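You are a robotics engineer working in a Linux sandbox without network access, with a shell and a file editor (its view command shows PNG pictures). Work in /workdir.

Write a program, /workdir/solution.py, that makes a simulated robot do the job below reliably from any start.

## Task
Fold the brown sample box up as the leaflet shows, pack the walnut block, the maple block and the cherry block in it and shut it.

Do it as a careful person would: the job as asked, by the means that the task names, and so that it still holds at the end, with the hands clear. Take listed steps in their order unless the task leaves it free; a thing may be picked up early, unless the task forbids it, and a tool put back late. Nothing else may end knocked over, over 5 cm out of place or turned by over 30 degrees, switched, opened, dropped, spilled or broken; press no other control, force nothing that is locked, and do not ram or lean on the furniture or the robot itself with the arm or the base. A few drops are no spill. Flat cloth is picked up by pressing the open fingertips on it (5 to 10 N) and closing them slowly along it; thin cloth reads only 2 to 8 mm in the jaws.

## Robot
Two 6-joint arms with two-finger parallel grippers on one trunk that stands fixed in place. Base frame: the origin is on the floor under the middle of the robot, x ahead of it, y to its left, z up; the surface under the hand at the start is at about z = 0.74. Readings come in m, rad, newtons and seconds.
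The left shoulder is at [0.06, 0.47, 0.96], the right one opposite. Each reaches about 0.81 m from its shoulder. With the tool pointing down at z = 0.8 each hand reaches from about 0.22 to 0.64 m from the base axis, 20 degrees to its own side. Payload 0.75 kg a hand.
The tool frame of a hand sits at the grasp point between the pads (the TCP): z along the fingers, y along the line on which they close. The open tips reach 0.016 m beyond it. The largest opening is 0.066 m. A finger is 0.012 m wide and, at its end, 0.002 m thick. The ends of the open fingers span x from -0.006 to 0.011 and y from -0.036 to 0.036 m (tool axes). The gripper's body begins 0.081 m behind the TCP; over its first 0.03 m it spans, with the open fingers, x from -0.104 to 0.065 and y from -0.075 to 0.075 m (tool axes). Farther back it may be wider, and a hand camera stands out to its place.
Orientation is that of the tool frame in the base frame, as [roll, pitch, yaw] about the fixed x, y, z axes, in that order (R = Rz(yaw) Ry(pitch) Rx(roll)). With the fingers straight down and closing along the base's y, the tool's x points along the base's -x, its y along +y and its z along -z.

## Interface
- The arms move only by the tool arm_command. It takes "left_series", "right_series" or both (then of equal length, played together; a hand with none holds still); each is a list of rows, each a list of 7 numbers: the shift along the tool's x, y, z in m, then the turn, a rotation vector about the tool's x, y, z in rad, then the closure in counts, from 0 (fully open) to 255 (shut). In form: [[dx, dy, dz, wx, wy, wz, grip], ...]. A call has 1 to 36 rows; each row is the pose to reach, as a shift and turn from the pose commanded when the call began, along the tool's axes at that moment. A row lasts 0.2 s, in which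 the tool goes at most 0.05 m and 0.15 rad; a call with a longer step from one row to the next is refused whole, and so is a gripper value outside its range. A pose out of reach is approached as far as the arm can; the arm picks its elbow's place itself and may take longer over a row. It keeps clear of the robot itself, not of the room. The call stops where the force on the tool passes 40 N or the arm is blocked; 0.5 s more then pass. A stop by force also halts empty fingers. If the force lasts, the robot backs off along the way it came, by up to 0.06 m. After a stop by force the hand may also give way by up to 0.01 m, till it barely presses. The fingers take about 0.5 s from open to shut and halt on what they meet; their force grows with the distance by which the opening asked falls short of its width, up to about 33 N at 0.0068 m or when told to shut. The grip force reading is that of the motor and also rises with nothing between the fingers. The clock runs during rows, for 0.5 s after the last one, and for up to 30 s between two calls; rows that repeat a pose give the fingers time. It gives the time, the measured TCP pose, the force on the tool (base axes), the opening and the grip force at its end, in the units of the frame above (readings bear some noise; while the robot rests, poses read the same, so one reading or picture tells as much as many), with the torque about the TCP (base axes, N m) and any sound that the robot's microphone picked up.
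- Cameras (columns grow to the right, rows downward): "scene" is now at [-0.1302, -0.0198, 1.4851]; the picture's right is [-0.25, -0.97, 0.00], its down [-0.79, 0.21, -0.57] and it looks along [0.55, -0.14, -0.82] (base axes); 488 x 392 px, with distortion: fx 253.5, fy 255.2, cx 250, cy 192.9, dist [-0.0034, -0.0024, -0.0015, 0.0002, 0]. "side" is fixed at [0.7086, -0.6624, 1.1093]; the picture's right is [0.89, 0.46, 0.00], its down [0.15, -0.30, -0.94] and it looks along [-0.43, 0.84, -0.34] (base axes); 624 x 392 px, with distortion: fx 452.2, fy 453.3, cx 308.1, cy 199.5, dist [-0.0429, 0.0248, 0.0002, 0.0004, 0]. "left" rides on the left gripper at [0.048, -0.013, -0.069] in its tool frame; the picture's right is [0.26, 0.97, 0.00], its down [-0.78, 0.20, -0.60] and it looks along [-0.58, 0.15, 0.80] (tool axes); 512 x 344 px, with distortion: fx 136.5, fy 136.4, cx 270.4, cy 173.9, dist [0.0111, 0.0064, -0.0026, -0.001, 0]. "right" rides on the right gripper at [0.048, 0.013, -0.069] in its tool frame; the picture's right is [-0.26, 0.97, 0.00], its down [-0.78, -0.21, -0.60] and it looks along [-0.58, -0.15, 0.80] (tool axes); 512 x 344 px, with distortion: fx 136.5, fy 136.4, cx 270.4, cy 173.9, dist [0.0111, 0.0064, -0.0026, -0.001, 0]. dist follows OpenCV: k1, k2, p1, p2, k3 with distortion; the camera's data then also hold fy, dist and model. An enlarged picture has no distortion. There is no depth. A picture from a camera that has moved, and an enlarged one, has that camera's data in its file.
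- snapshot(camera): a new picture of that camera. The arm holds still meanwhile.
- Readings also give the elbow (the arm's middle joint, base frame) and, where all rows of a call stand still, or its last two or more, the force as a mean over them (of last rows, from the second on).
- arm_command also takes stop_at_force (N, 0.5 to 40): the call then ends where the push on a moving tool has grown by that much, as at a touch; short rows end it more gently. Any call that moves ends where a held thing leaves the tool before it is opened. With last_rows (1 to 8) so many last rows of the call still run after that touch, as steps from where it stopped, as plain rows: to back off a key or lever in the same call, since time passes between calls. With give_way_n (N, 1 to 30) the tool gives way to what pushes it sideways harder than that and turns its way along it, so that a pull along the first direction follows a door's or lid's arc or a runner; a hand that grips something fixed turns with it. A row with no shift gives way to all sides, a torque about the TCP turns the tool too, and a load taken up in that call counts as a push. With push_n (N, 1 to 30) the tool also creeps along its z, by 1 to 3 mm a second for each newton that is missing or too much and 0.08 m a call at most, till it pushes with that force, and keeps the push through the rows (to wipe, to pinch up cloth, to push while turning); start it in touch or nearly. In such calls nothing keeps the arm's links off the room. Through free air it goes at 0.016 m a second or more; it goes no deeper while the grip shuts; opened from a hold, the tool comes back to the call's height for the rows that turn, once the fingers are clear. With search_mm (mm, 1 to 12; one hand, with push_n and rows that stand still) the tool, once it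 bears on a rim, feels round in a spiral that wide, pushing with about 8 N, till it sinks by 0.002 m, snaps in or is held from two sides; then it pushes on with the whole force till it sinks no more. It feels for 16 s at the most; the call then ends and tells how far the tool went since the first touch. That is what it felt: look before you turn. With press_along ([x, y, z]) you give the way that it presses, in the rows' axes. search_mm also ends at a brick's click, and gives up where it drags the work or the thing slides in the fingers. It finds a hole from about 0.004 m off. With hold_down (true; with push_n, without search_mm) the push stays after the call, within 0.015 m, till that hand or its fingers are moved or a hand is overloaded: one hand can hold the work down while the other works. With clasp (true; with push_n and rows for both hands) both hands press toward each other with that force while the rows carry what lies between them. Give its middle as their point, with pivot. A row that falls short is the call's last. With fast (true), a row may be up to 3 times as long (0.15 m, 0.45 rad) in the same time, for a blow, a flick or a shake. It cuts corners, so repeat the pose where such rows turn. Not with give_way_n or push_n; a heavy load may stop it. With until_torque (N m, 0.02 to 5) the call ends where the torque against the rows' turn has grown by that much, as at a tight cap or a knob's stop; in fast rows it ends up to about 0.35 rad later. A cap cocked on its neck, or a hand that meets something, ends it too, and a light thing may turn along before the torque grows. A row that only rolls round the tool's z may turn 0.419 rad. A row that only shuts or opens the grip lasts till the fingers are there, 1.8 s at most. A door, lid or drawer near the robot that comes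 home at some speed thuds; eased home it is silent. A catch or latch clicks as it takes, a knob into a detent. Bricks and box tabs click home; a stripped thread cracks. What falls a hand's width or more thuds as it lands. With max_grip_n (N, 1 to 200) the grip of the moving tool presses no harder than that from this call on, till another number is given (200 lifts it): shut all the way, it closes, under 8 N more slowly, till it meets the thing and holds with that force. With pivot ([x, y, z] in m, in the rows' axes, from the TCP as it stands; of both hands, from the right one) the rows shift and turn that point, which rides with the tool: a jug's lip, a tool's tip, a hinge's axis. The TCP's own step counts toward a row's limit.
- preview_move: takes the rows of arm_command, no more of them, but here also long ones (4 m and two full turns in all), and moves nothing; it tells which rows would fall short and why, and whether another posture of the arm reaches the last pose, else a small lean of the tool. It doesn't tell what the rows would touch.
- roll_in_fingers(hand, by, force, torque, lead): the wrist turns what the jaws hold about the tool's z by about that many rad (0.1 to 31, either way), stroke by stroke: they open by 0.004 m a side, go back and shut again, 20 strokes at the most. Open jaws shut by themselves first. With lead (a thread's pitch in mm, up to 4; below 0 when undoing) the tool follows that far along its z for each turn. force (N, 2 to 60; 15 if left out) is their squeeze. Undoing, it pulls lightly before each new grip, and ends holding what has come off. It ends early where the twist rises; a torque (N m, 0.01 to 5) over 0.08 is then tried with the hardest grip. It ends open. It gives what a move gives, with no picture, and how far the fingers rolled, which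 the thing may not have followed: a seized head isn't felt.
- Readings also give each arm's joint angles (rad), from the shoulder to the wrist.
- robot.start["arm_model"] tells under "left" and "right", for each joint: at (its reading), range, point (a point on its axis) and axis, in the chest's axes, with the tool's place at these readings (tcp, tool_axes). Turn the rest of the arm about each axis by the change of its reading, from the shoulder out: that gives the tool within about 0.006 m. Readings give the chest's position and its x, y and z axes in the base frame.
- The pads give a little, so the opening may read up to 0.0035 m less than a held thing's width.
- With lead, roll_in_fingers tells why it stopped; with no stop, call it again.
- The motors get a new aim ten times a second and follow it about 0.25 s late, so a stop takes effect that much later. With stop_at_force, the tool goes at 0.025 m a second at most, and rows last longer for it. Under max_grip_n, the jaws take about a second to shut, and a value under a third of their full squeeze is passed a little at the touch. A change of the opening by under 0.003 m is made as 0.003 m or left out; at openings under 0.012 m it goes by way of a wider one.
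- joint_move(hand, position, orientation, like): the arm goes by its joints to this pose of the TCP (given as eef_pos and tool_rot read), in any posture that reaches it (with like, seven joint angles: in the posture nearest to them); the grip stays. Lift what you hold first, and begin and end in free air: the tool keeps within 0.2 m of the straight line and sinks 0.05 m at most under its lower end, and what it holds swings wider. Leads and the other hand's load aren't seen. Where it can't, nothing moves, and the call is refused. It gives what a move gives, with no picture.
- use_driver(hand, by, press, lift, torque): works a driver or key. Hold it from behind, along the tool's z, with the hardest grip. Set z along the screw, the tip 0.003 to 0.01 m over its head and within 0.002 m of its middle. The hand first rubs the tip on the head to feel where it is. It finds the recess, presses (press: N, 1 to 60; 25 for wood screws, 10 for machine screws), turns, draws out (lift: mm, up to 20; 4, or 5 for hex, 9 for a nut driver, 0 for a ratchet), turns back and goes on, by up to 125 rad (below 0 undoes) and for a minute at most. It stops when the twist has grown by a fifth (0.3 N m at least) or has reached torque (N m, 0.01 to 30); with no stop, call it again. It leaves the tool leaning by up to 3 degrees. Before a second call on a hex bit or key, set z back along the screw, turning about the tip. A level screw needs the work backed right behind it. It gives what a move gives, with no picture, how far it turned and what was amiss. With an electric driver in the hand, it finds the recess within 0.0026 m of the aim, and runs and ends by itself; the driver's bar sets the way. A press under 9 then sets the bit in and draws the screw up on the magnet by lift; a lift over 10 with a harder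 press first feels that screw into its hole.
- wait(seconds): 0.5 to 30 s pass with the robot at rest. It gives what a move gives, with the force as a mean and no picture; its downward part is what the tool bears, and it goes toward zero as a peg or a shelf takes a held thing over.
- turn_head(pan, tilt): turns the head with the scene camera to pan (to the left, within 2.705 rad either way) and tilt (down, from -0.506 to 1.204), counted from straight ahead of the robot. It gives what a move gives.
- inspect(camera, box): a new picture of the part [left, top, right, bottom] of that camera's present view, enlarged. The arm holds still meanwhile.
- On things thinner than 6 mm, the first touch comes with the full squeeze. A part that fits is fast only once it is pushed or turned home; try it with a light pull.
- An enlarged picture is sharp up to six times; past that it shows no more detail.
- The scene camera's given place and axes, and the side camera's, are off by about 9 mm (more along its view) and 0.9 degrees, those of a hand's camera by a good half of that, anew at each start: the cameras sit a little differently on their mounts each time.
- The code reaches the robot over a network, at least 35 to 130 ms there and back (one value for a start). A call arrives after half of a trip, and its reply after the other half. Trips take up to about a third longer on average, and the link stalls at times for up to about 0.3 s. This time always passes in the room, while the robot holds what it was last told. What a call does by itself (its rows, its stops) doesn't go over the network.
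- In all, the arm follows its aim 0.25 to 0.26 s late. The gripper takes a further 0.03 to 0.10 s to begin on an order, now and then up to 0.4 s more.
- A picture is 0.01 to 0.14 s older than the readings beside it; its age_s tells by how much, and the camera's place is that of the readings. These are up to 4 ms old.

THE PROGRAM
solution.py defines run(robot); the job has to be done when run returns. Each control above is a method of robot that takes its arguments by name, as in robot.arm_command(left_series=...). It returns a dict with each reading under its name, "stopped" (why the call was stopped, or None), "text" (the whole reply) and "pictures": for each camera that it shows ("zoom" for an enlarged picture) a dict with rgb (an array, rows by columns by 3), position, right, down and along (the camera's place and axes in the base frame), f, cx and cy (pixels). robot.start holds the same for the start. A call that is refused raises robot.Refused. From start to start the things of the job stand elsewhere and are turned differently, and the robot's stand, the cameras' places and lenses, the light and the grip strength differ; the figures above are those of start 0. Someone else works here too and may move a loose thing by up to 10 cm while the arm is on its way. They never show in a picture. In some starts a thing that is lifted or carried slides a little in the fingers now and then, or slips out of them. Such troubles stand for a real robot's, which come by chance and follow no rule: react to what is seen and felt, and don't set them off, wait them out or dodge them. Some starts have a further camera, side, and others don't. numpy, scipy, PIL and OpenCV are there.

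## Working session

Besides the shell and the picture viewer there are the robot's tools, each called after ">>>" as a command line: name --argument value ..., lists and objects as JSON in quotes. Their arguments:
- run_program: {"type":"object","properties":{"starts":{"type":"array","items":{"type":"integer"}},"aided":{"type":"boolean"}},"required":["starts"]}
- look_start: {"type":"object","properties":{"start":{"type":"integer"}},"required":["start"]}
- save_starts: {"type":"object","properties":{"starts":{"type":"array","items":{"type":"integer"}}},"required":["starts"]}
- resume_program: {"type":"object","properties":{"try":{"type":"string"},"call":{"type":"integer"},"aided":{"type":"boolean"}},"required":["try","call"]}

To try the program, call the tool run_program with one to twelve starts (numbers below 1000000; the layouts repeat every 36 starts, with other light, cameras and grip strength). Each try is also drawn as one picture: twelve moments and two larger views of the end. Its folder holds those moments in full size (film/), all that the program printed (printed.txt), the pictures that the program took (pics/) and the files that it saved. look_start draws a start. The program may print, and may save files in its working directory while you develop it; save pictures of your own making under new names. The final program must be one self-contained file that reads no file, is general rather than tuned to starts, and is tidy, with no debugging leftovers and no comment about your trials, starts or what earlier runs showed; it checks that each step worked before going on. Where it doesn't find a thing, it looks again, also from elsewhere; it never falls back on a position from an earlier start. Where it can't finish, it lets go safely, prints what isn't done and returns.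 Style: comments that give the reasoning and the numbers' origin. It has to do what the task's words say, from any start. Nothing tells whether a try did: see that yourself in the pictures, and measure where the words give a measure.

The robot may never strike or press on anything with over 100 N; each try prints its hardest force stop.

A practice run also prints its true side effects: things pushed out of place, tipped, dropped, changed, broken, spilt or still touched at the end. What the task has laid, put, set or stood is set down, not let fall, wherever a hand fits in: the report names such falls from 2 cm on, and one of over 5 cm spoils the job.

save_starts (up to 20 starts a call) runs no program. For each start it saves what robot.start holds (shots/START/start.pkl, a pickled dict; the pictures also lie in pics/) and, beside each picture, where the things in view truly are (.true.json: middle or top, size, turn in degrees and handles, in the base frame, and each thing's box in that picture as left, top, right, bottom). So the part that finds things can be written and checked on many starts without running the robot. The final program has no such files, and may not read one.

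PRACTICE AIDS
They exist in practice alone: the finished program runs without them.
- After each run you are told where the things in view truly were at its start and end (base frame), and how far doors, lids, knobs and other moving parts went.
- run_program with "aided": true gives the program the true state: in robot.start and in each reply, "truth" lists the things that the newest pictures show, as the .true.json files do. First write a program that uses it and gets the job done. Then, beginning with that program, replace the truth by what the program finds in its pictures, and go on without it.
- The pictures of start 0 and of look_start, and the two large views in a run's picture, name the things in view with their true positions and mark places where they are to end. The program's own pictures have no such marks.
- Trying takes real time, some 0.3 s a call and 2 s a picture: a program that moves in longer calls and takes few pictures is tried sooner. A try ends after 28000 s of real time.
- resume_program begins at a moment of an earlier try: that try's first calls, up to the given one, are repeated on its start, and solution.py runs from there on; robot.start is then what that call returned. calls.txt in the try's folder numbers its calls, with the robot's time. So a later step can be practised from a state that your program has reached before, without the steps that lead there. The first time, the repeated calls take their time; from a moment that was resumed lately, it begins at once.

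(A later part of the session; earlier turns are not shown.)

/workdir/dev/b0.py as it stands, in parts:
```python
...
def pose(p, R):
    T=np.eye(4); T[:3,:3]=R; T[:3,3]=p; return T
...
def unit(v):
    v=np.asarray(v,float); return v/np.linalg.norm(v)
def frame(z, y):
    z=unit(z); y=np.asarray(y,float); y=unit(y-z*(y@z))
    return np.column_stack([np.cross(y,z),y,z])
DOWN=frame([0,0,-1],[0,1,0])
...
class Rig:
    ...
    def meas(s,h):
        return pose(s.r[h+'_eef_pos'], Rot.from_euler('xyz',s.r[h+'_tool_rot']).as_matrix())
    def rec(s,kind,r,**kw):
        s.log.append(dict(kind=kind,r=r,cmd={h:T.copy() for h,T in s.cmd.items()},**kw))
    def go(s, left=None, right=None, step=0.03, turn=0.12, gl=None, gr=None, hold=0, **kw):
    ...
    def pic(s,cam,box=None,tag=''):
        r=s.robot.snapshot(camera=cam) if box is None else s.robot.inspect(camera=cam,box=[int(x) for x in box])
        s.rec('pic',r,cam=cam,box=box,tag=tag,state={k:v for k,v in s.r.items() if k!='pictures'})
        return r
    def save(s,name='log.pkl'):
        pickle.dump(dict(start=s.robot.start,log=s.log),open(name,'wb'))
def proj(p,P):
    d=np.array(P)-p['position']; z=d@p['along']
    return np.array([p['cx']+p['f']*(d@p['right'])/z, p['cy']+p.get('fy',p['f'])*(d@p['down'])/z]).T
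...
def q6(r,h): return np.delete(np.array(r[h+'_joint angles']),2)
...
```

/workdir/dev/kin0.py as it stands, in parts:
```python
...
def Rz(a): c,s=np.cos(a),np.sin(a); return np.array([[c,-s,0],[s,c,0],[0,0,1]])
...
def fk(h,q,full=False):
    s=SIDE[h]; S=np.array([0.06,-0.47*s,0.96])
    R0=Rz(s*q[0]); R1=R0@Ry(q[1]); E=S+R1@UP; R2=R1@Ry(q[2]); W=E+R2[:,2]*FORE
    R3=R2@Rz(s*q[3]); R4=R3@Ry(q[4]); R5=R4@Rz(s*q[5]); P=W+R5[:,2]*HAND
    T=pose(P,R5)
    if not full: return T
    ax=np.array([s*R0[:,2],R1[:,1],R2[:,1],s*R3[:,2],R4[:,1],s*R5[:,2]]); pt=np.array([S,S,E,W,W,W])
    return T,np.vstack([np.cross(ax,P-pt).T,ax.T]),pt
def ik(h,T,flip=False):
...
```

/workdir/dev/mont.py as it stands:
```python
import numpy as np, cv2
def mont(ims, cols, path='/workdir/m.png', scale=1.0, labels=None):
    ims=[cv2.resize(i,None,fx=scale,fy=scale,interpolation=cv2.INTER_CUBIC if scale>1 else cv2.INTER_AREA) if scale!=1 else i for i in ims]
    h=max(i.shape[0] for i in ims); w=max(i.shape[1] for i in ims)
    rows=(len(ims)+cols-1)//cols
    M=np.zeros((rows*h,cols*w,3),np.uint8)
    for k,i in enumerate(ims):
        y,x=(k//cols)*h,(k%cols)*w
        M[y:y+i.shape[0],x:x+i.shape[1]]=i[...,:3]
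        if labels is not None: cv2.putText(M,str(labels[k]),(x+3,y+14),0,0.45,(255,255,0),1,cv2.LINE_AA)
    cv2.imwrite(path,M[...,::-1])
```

```bash
cd /workdir; cat >> dev/kin0.py <<'EOF'
def grav(h,q):
    T,J,pt=fk(h,q,True)
    S,E,W=pt[0],pt[2],pt[3]
    ms=[(0.8,S+0.7*(E-S),1),(0.32,E+0.35*(W-E),2),(0.41,E+0.85*(W-E),3),(0.11,W+0.04*T[:3,2],4),(0.6,W+0.11*T[:3,2]-0.015*T[:3,0],5)]
    tau=np.zeros(6)
    for m,c,k in ms:
        for j in range(k+1): tau[j]+=J[3:,j]@np.cross(c-pt[j],[0,0,-9.81*m])
    return tau
def jpath(h,qa,qb,n=10): return [fk(h,qa+(qb-qa)*(i+1)/n) for i in range(n)]
EOF
cat dev/base0.py dev/kin0.py > dev/b0.py
cat dev/b0.py > solution.py; cat >> solution.py <<'EOF'
def run(robot):
    g=Rig(robot)
    for h,sg in (('left',1),('right',-1)):
        T=pose([0.3,sg*0.42,1.05],DOWN)
        r=robot.joint_move(hand=h,position=[0.3,sg*0.42,1.05],orientation=[float(x) for x in Rot.from_matrix(DOWN).as_euler('xyz')])
        g.r=r; g.cmd[h]=T
    r=robot.turn_head(pan=0.0,tilt=0.85); g.r=r
    r=g.pic('scene'); p=r['pictures']['scene']
    def to(q,tag,n=1,**kw):
        g.go(**{h:jpath(h,ik(h,g.cmd[h]),q,n) for h in ('left','right')},**kw); g.log[-1].update(tag=tag,qc=q.copy())
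    for q0 in ([0.5,0.1,1.7,0.3,1.1,0.4],[0.55,0.8,1.0,-0.4,0.8,-0.6]):
        q0=np.array(q0); to(q0,'go',8)
        for amp,pat in ((0.008,[1,2,3,4,5,6,7,8,9,8,7,6,5,4,3,2,1,0,-1,-2]),):
            for k in pat: to(q0+amp*k*np.array([1,1,-1,1,1,1]),'step')
        for k in range(2):
            g.r=robot.wait(seconds=3); g.rec('move',g.r,tag='wait',qc=q0-0.016*np.array([1,1,-1,1,1,1]))
        for n in (1,3,10,30):
            to(q0+0.05*np.array([1,1,-1,1,1,1]),'ramp%d'%n,n,step=0.05,turn=0.15)
            to(q0-0.05*np.array([1,1,-1,1,1,1]),'ramp%d'%n,n,step=0.05,turn=0.15)
    to(np.array([0.2,-0.3,1.9,0,1.5,0.2]),'park',8)
    h='left'
    for grip in (0,255):
      for yaw in (0,-45,-90,-135):
        z=np.array([0,-1,0.]); 
        al=unit(np.array([0.36,0.0,0.95])-p['position'])
        y=np.cross(z,al)
        R=frame(z,y)@Rz(np.radians(-yaw))
        T=pose([0.36,-0.04,0.96],R)
        g.go(left=jpath(h,ik(h,g.cmd[h]),ik(h,T)),gl=grip)
        u,v=proj(p,g.meas(h)[:3,3]-0.06*z)
        g.pic('scene',[u-41,v-33,u+41,v+33],'sil')
      g.pic('left',None,'fing')
      g.pic('left',[270-64,125,270+64,211],'fing')
    g.save()
EOF
```

```text
(no output)
```

>>> run_program --starts '[1]'

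```text
start 1: the program ran to its end; ended at 140 s after 88 calls; force stops 0; side effects: none; picture: runs/006_start1/film.png
truly, at the start (base frame, m): brown sample box middle [0.334, -0.082, 0.741], turned 2.0 degrees; walnut block middle [0.494, 0.182, 0.749], turned 78.0 degrees; brown sample box inside top [0.334, -0.081, 0.743], turned 2.0 degrees; maple block middle [0.54, -0.078, 0.749], turned 50.0 degrees; cherry block middle [0.526, -0.229, 0.749], turned 152.0 degrees; brown sample box back wall middle [0.33, 0.022, 0.741], turned to -0.0 degrees (shut 90.0, open 0.0); brown sample box lid middle [0.327, 0.121, 0.741], turned to 0.0 degrees (shut 90.0, open 0.0); brown sample box right back ear middle [0.434, 0.025, 0.741], turned to 0.0 degrees (shut 90.0, open 0.0); brown sample box right lid wing middle [0.421, 0.127, 0.741], turned to 0.0 degrees (shut 90.0, open 0.0); brown sample box left lid wing middle [0.233, 0.121, 0.741], turned to 0.0 degrees (shut 90.0, open 0.0); brown sample box left back ear middle [0.226, 0.018, 0.741], turned to 0.0 degrees (shut 90.0, open 0.0); brown sample box lid flap middle [0.324, 0.215, 0.741], turned to 0.0 degrees (shut 90.0, open 0.0); brown sample box right side middle [0.438, -0.079, 0.741], turned to 0.0 degrees (shut 90.0, open 0.0); brown sample box left side middle [0.23, -0.086, 0.741], turned to 0.0 degrees (shut 90.0, open 0.0); brown sample box front wall middle [0.337, -0.187, 0.741], turned to -0.0 degrees (shut 90.0, open 0.0); brown sample box wall top middle [0.338, -0.212, 0.741], turned to -0.0 degrees (shut 90.0, open 0.0)
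truly, at the end (base frame, m): brown sample box middle [0.334, -0.082, 0.741], turned 2.0 degrees; walnut block middle [0.494, 0.182, 0.749], turned 78.0 degrees; brown sample box inside top [0.334, -0.081, 0.743], turned 2.0 degrees; maple block middle [0.54, -0.078, 0.749], turned 50.0 degrees; cherry block middle [0.526, -0.229, 0.749], turned 152.0 degrees; brown sample box back wall middle [0.33, 0.022, 0.741], turned to -0.0 degrees (shut 90.0, open 0.0); brown sample box right side middle [0.438, -0.079, 0.741], turned to 0.0 degrees (shut 90.0, open 0.0); brown sample box right back ear middle [0.434, 0.025, 0.741], turned to 0.0 degrees (shut 90.0, open 0.0); brown sample box left side middle [0.23, -0.086, 0.741], turned to 0.0 degrees (shut 90.0, open 0.0); brown sample box left back ear middle [0.226, 0.018, 0.741], turned to 0.0 degrees (shut 90.0, open 0.0); brown sample box front wall middle [0.337, -0.187, 0.741], turned to -0.0 degrees (shut 90.0, open 0.0); brown sample box lid middle [0.327, 0.121, 0.741], turned to 0.0 degrees (shut 90.0, open 0.0); brown sample box wall top middle [0.338, -0.212, 0.741], turned to -0.0 degrees (shut 90.0, open 0.0); brown sample box right front ear middle [0.441, -0.186, 0.741], turned to -0.0 degrees (shut 90.0, open 0.0); brown sample box right lid wing middle [0.421, 0.127, 0.741], turned to 0.0 degrees (shut 90.0, open 0.0); brown sample box left front ear middle [0.233, -0.192, 0.741], turned to -0.0 degrees (shut 90.0, open 0.0)
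truly, parts that move: brown sample box back wall turns from 90 (shut) to 0 (open) degrees: -0 at the start, -0 to -0 on the way, -0 at the end; brown sample box lid turns from 90 (shut) to 0 (open) degrees: 0 at the start, 0 to 0 on the way, 0 at the end; brown sample box right back ear turns from 90 (shut) to 0 (open) degrees: 0 at the start, 0 to 0 on the way, 0 at the end; brown sample box right lid wing turns from 90 (shut) to 0 (open) degrees: 0 at the start, 0 to 0 on the way, 0 at the end; brown sample box left lid wing turns from 90 (shut) to 0 (open) degrees: 0 at the start, 0 to 0 on the way, 0 at the end; brown sample box left back ear turns from 90 (shut) to 0 (open) degrees: 0 at the start, 0 to 0 on the way, 0 at the end; brown sample box lid flap turns from 90 (shut) to 0 (open) degrees: 0 at the start, 0 to 0 on the way, 0 at the end; brown sample box right side turns from 90 (shut) to 0 (open) degrees: 0 at the start, 0 to 0 on the way, 0 at the end
```

```bash
cd /workdir; python3 - <<'EOF'
import pickle,sys,glob
sys.path.insert(0,'dev')
from b0 import *
from mont import *
d=pickle.load(open(sorted(glob.glob('runs/*/log.pkl'))[-1],'rb'))
for i,e in enumerate(d['log']):
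    if e['kind']=='move' and 'qc' in e:
        r=e['r'];h='left'
        q=q6(r,h);qc=e['qc'];T,J,pt=fk(h,q,True)
        tau=J[:3].T@np.r_[r[h+'_ft_force']]
        print(e['tag'],r['time'],np.round(qc[1],3),'dq',np.round((q-qc)*1000).astype(int),np.round((q6(r,'right')-qc)*1000).astype(int),np.round(tau[:3],1),r[h+'_torque'], np.round(grav(h,q),1) if e['tag']=='go' else '')
P=[e for e in d['log'] if e['kind']=='pic' and e['tag'] in('sil','fing')]
mont([np.clip(list(e['r']['pictures'].values())[0]['rgb']*1.8,0,255).astype(np.uint8) for e in P if e['tag']=='sil'],4)
EOF
```

```text
go 7.9 0.1 dq [ -1   5  10 -12   8   3] [  1   5   9 -10  10   3] [0.2 0.6 4.6] [0.25, 0.26, -0.17] [ 0.   5.4  3.6 -0.1  0.2  0. ]
step 8.7 0.108 dq [-2  4 11 -8  0  2] [ 0  5  6 -8  6  0] [1.  1.2 5.2] [-0.02, -0.41, -0.02] 
step 9.6 0.116 dq [-1  1 14 -7 -4  1] [ 1  3 12 -7 -2 -1] [0.  1.4 5.6] [0.02, -0.35, 0.02] 
step 10.4 0.124 dq [  0   0  19  -8 -10   2] [ 1  2 13 -6 -5  0] [0.5 1.2 4.4] [-0.01, -0.31, 0.01] 
step 11.2 0.132 dq [-5  4 16 -2 -3 -3] [-1  1 16 -6 -6 -1] [0.8 1.7 5.6] [-0.05, -0.35, 0.12] 
step 12.2 0.14 dq [-2  3 14 -3  0 -5] [-1  5 10  0  3 -2] [-0.2  0.6  3.3] [0.16, 0.09, -0.11] 
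step 13.2 0.148 dq [ 2  2 13 -8 -3  2] [ 2  0 11 -9  2  6] [0.6 0.9 4.3] [0.08, -0.17, 0.04] 
step 14.1 0.156 dq [ -1   1  18 -10  -6   1] [-1 -2 18 -9 -6  1] [0.1 1.8 5.8] [-0.06, -0.38, 0.02] 
step 14.8 0.164 dq [-4  4 13 -3  2 -5] [-4  4 10 -3  0 -1] [0.7 1.6 5.4] [-0.07, -0.31, 0.11] 
step 15.7 0.172 dq [-3  1 18 -4 -6 -4] [  0   3  13 -11  -6   4] [0.6 2.  5.9] [-0.03, -0.34, 0.05] 
step 16.5 0.164 dq [ 1 11 10  4  2  4] [ 5 11  5 -3  4  9] [1.1 0.8 3. ] [-0.18, -0.13, 0.14] 
step 17.3 0.156 dq [ 1 19  2  5  5  1] [ 3 19 -2  2  6  5] [-0.3 -1.3 -3.2] [0.09, 0.45, -0.06] 
step 18.1 0.148 dq [ 2 27  1  6  2 -3] [ 2 27 -3  3  7  1] [-0.5 -1.  -4.4] [0.06, 0.38, -0.08] 
step 18.9 0.14 dq [ 1 35 -4  6  8 -2] [ 5 36  0 -1  7  2] [-0.3 -0.5 -3.6] [-0.03, 0.19, 0.05] 
step 19.7 0.132 dq [ 2 41 -5  3  4  1] [ 4 39 -1  0  8  8] [-0.5 -0.5 -5.3] [0.06, 0.37, -0.06] 
step 20.5 0.124 dq [ 1 38 -2  4  7  0] [ 3 38  0  1  7  5] [-0.6 -0.7 -5.4] [0.03, 0.39, -0.06] 
step 21.3 0.116 dq [ 1 36  0  5  5 -4] [ 1 36 -2  2  6  1] [-0.6 -0.5 -5.4] [0.04, 0.39, -0.08] 
step 22.1 0.108 dq [ 3 40 -8 -1 11  4] [ 0 35  3  4  2 -5] [-0.5 -0.2 -5.1] [0.06, 0.39, -0.06] 
step 22.9 0.1 dq [ 3 36 -4  2  7  0] [-1 40 -2  5  8 -6] [-0.4 -0.8 -5.3] [0.04, 0.38, -0.05] 
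step 23.8 0.092 dq [-2 39 -5  5  9 -5] [ 4 34 -1 -2  6  4] [-0.9 -0.6 -5.2] [0.03, 0.36, -0.06] 
step 24.6 0.084 dq [ 3 40 -4  4  9  3] [-1 38 -4  6 10 -4] [-0.3 -0.6 -5.2] [0.06, 0.4, -0.02] 
wait 28.1 0.084 dq [ 3 40 -4  4  9  3] [-1 38 -4  6 10 -4] [-0.3 -0.8 -5.7] [0.02, 0.39, -0.06] 
wait 31.7 0.084 dq [ 3 40 -4  4  9  3] [-1 38 -4  6 10 -4] [-0.6 -0.8 -5.5] [0.1, 0.44, -0.02] 
ramp1 32.5 0.15 dq [-5  4 17 -4 -7 -7] [  2 -10  29  -8 -10   0] [1.  1.8 5.7] [-0.03, -0.38, 0.05] 
ramp1 33.5 0.05 dq [ 2 41 -6  7  8 -1] [ 7 34 -3  0 11 13] [-0.6 -0.9 -5.7] [0.03, 0.38, -0.06] 
ramp3 34.8 0.15 dq [-5  0 19 -8 -5 -3] [  2   5  13 -10  -3   0] [0.4 1.8 5.5] [-0.06, -0.36, 0.07] 
ramp3 36.1 0.05 dq [ 6 39 -6 -2 11 10] [ 4 39 -8  5  8  6] [-0.8 -0.8 -5.7] [0.04, 0.36, -0.03] 
ramp10 38.7 0.15 dq [ -5   4  13  -4  -2 -10] [ 0  4 12 -8  0 -1] [0.5 1.6 5.3] [0.01, -0.41, 0.05] 
ramp10 41.4 0.05 dq [ 2 37 -3  1  6  1] [ 0 36  1  1  4 -4] [-0.5 -0.5 -5.3] [0.16, 0.36, -0.03] 
ramp30 48.0 0.15 dq [  0   2  17 -10  -7   0] [-4  5 12 -6 -2 -7] [0.8 1.6 5.4] [-0.05, -0.37, 0.05] 
ramp30 54.6 0.05 dq [ 2 36 -5  3 11  1] [ 0 36 -1  7  8 -6] [-0.4 -0.1 -4.7] [-0.03, 0.24, 0.02] 
go 58.5 0.8 dq [-4  8 12  7  8 -2] [-5  5 16 11 10 -6] [-2.4  0.4  4.8] [0.14, 0.34, 0.16] [ 0.   8.8  3.7  0.1  0.4 -0. ]
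step 59.3 0.808 dq [-3  7 15 -4 -2 -1] [-3  2 24 -4 -3  2] [-1.9  1.7  6. ] [-0.08, -0.27, -0.18] 
step 60.1 0.816 dq [-2  8 14 -3 -3 -6] [-2  4 20 -3 -6 -2] [-2.2  1.8  6. ] [-0.09, -0.34, -0.19] 
step 61.0 0.824 dq [-2 12 10 -8  0  2] [-3  3 21 -3 -9 -5] [-2.   2.3  6.4] [-0.11, -0.33, -0.13] 
step 61.8 0.832 dq [-3  9 11 -2 -1 -6] [-3  6 18 -6 -6  3] [-2.2  2.2  5.8] [-0.01, -0.15, -0.11] 
step 62.6 0.84 dq [-2  8 12 -3  1 -5] [-4 10 10  4  0 -2] [-2.   2.5  6.6] [-0.07, -0.3, -0.2] 
step 63.4 0.848 dq [-3 12  8 -2  4 -7] [-1 12  4 -4  4 -5] [-2.4  3.1  6.9] [-0.11, -0.33, -0.13] 
step 64.4 0.856 dq [ 0  8 11 -5  3 -1] [-2 13  7 -3 -1 -8] [-1.5  2.3  6.4] [-0.26, -0.25, -0.15] 
step 65.2 0.864 dq [-1 12  5 -3  5 -3] [-1 12 10 -8 -4  2] [-1.9  2.9  6.9] [-0.09, -0.29, -0.15] 
step 66.0 0.872 dq [-2  8  9 -4 -1 -6] [-2 11  7  3  2 -6] [-0.7 -0.   2.6] [0.03, -0.12, -0.02] 
step 66.8 0.864 dq [ 2 16  1  6  7 -2] [ 0 19 -2  8  9  2] [ 0.6 -1.6 -0.2] [0.05, 0.1, 0.06] 
step 67.8 0.856 dq [ 3 24  4 -3  4  3] [ 3 27  0  0  3 -2] [ 1.3 -3.  -4.7] [0.19, 0.32, 0.14] 
step 68.6 0.848 dq [ 4 32 -3 -1  9  4] [ 1 35  4  6  0  0] [ 1.2 -0.4 -1.6] [-0.01, 0.14, 0.11] 
step 69.4 0.84 dq [ 2 40 -2  2  6 -2] [ 3 43 -4  2  8  5] [ 1.8 -1.5 -5.4] [0.17, 0.37, 0.12] 
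step 70.2 0.832 dq [ 3 48 -8  5 13  4] [ 3 51 -5  1  4  3] [ 1.9 -0.9 -4.3] [0.01, 0.18, 0.14] 
step 71.0 0.824 dq [ 2 50  0  8  7  0] [ 2 57 -7  8 10 -7] [ 2.4 -1.1 -6.4] [0.14, 0.38, 0.18] 
step 71.9 0.816 dq [ 3 50 -1  5 10 -2] [ 1 55 -3  7  8  1] [ 2.7 -1.2 -6.5] [0.22, 0.29, 0.15] 
step 72.7 0.808 dq [ 2 51 -2  6  7  4] [ 2 52 -1  6  7 -1] [ 2.7 -0.3 -5.7] [0.11, 0.33, 0.18] 
step 73.5 0.8 dq [ 3 48  5  4  1  5] [ 3 55 -3  0 12  3] [ 2.1 -0.5 -6. ] [0.12, 0.38, 0.2] 
step 74.3 0.792 dq [ 3 51 -1  3  7 -1] [ 1 54 -3  7  6 -3] [ 1.7 -0.9 -6.2] [0.14, 0.33, 0.14] 
step 75.1 0.784 dq [ 4 52 -4  4 12  2] [ 4 52  3  1  8  3] [ 2.1 -1.2 -6.3] [0.27, 0.26, 0.21] 
wait 78.7 0.784 dq [ 4 52 -2  4 10  2] [ 4 52  3  1  8  3] [ 2.  -0.8 -6.1] [0.22, 0.26, 0.14] 
wait 82.3 0.784 dq [ 4 52 -2  4 10  2] [ 4 52  3  1  8  3] [ 2.2 -0.7 -6. ] [0.26, 0.28, 0.17] 
ramp1 83.3 0.85 dq [-1  7 12 -3 -2 -7] [-1  2 22 -6 -4 -2] [-1.9  2.9  6.9] [-0.14, -0.32, -0.17] 
ramp1 84.3 0.75 dq [ 6 51 -1  1 11 11] [  1  62 -13  10   9  -1] [ 2.1  0.1 -5.4] [0.07, 0.36, 0.22] 
ramp3 85.9 0.85 dq [-1  7 13  1  2 -5] [-1  5 20 -8 -5  2] [-1.5  2.7  6.8] [-0.12, -0.35, -0.17] 
ramp3 87.1 0.75 dq [ 4 51  1  3  9  8] [ 1 46 11  3 -1  4] [ 2.3 -0.  -5.6] [0.06, 0.38, 0.23] 
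ramp10 89.9 0.85 dq [-3  7 19 -4 -2 -3] [-3  7 17 -6 -4  0] [-1.3  2.4  6.3] [-0.08, -0.24, -0.14] 
ramp10 92.5 0.75 dq [ 4 56 -5  5  7 -1] [ 1 51  1  7  9 -3] [ 2.4 -0.9 -6. ] [0.07, 0.32, 0.2] 
ramp30 99.3 0.85 dq [-1 10 10 -6  2  0] [-3  5 19 -3 -9 -2] [-2.4  3.3  7. ] [-0.16, -0.25, -0.13] 
ramp30 105.9 0.75 dq [ 3 53 -1 -2  4  2] [ 1 55 -5  8  9 -4] [ 2.2 -0.7 -6.1] [0.11, 0.36, 0.17] 
park 109.7 -0.3 dq [  8  26   2  -5 -11  -3] [ 9 28 -3 -9 -6  1] [ 0.3 -0.3 -4.1] [0.03, -0.38, -0.06] 
```

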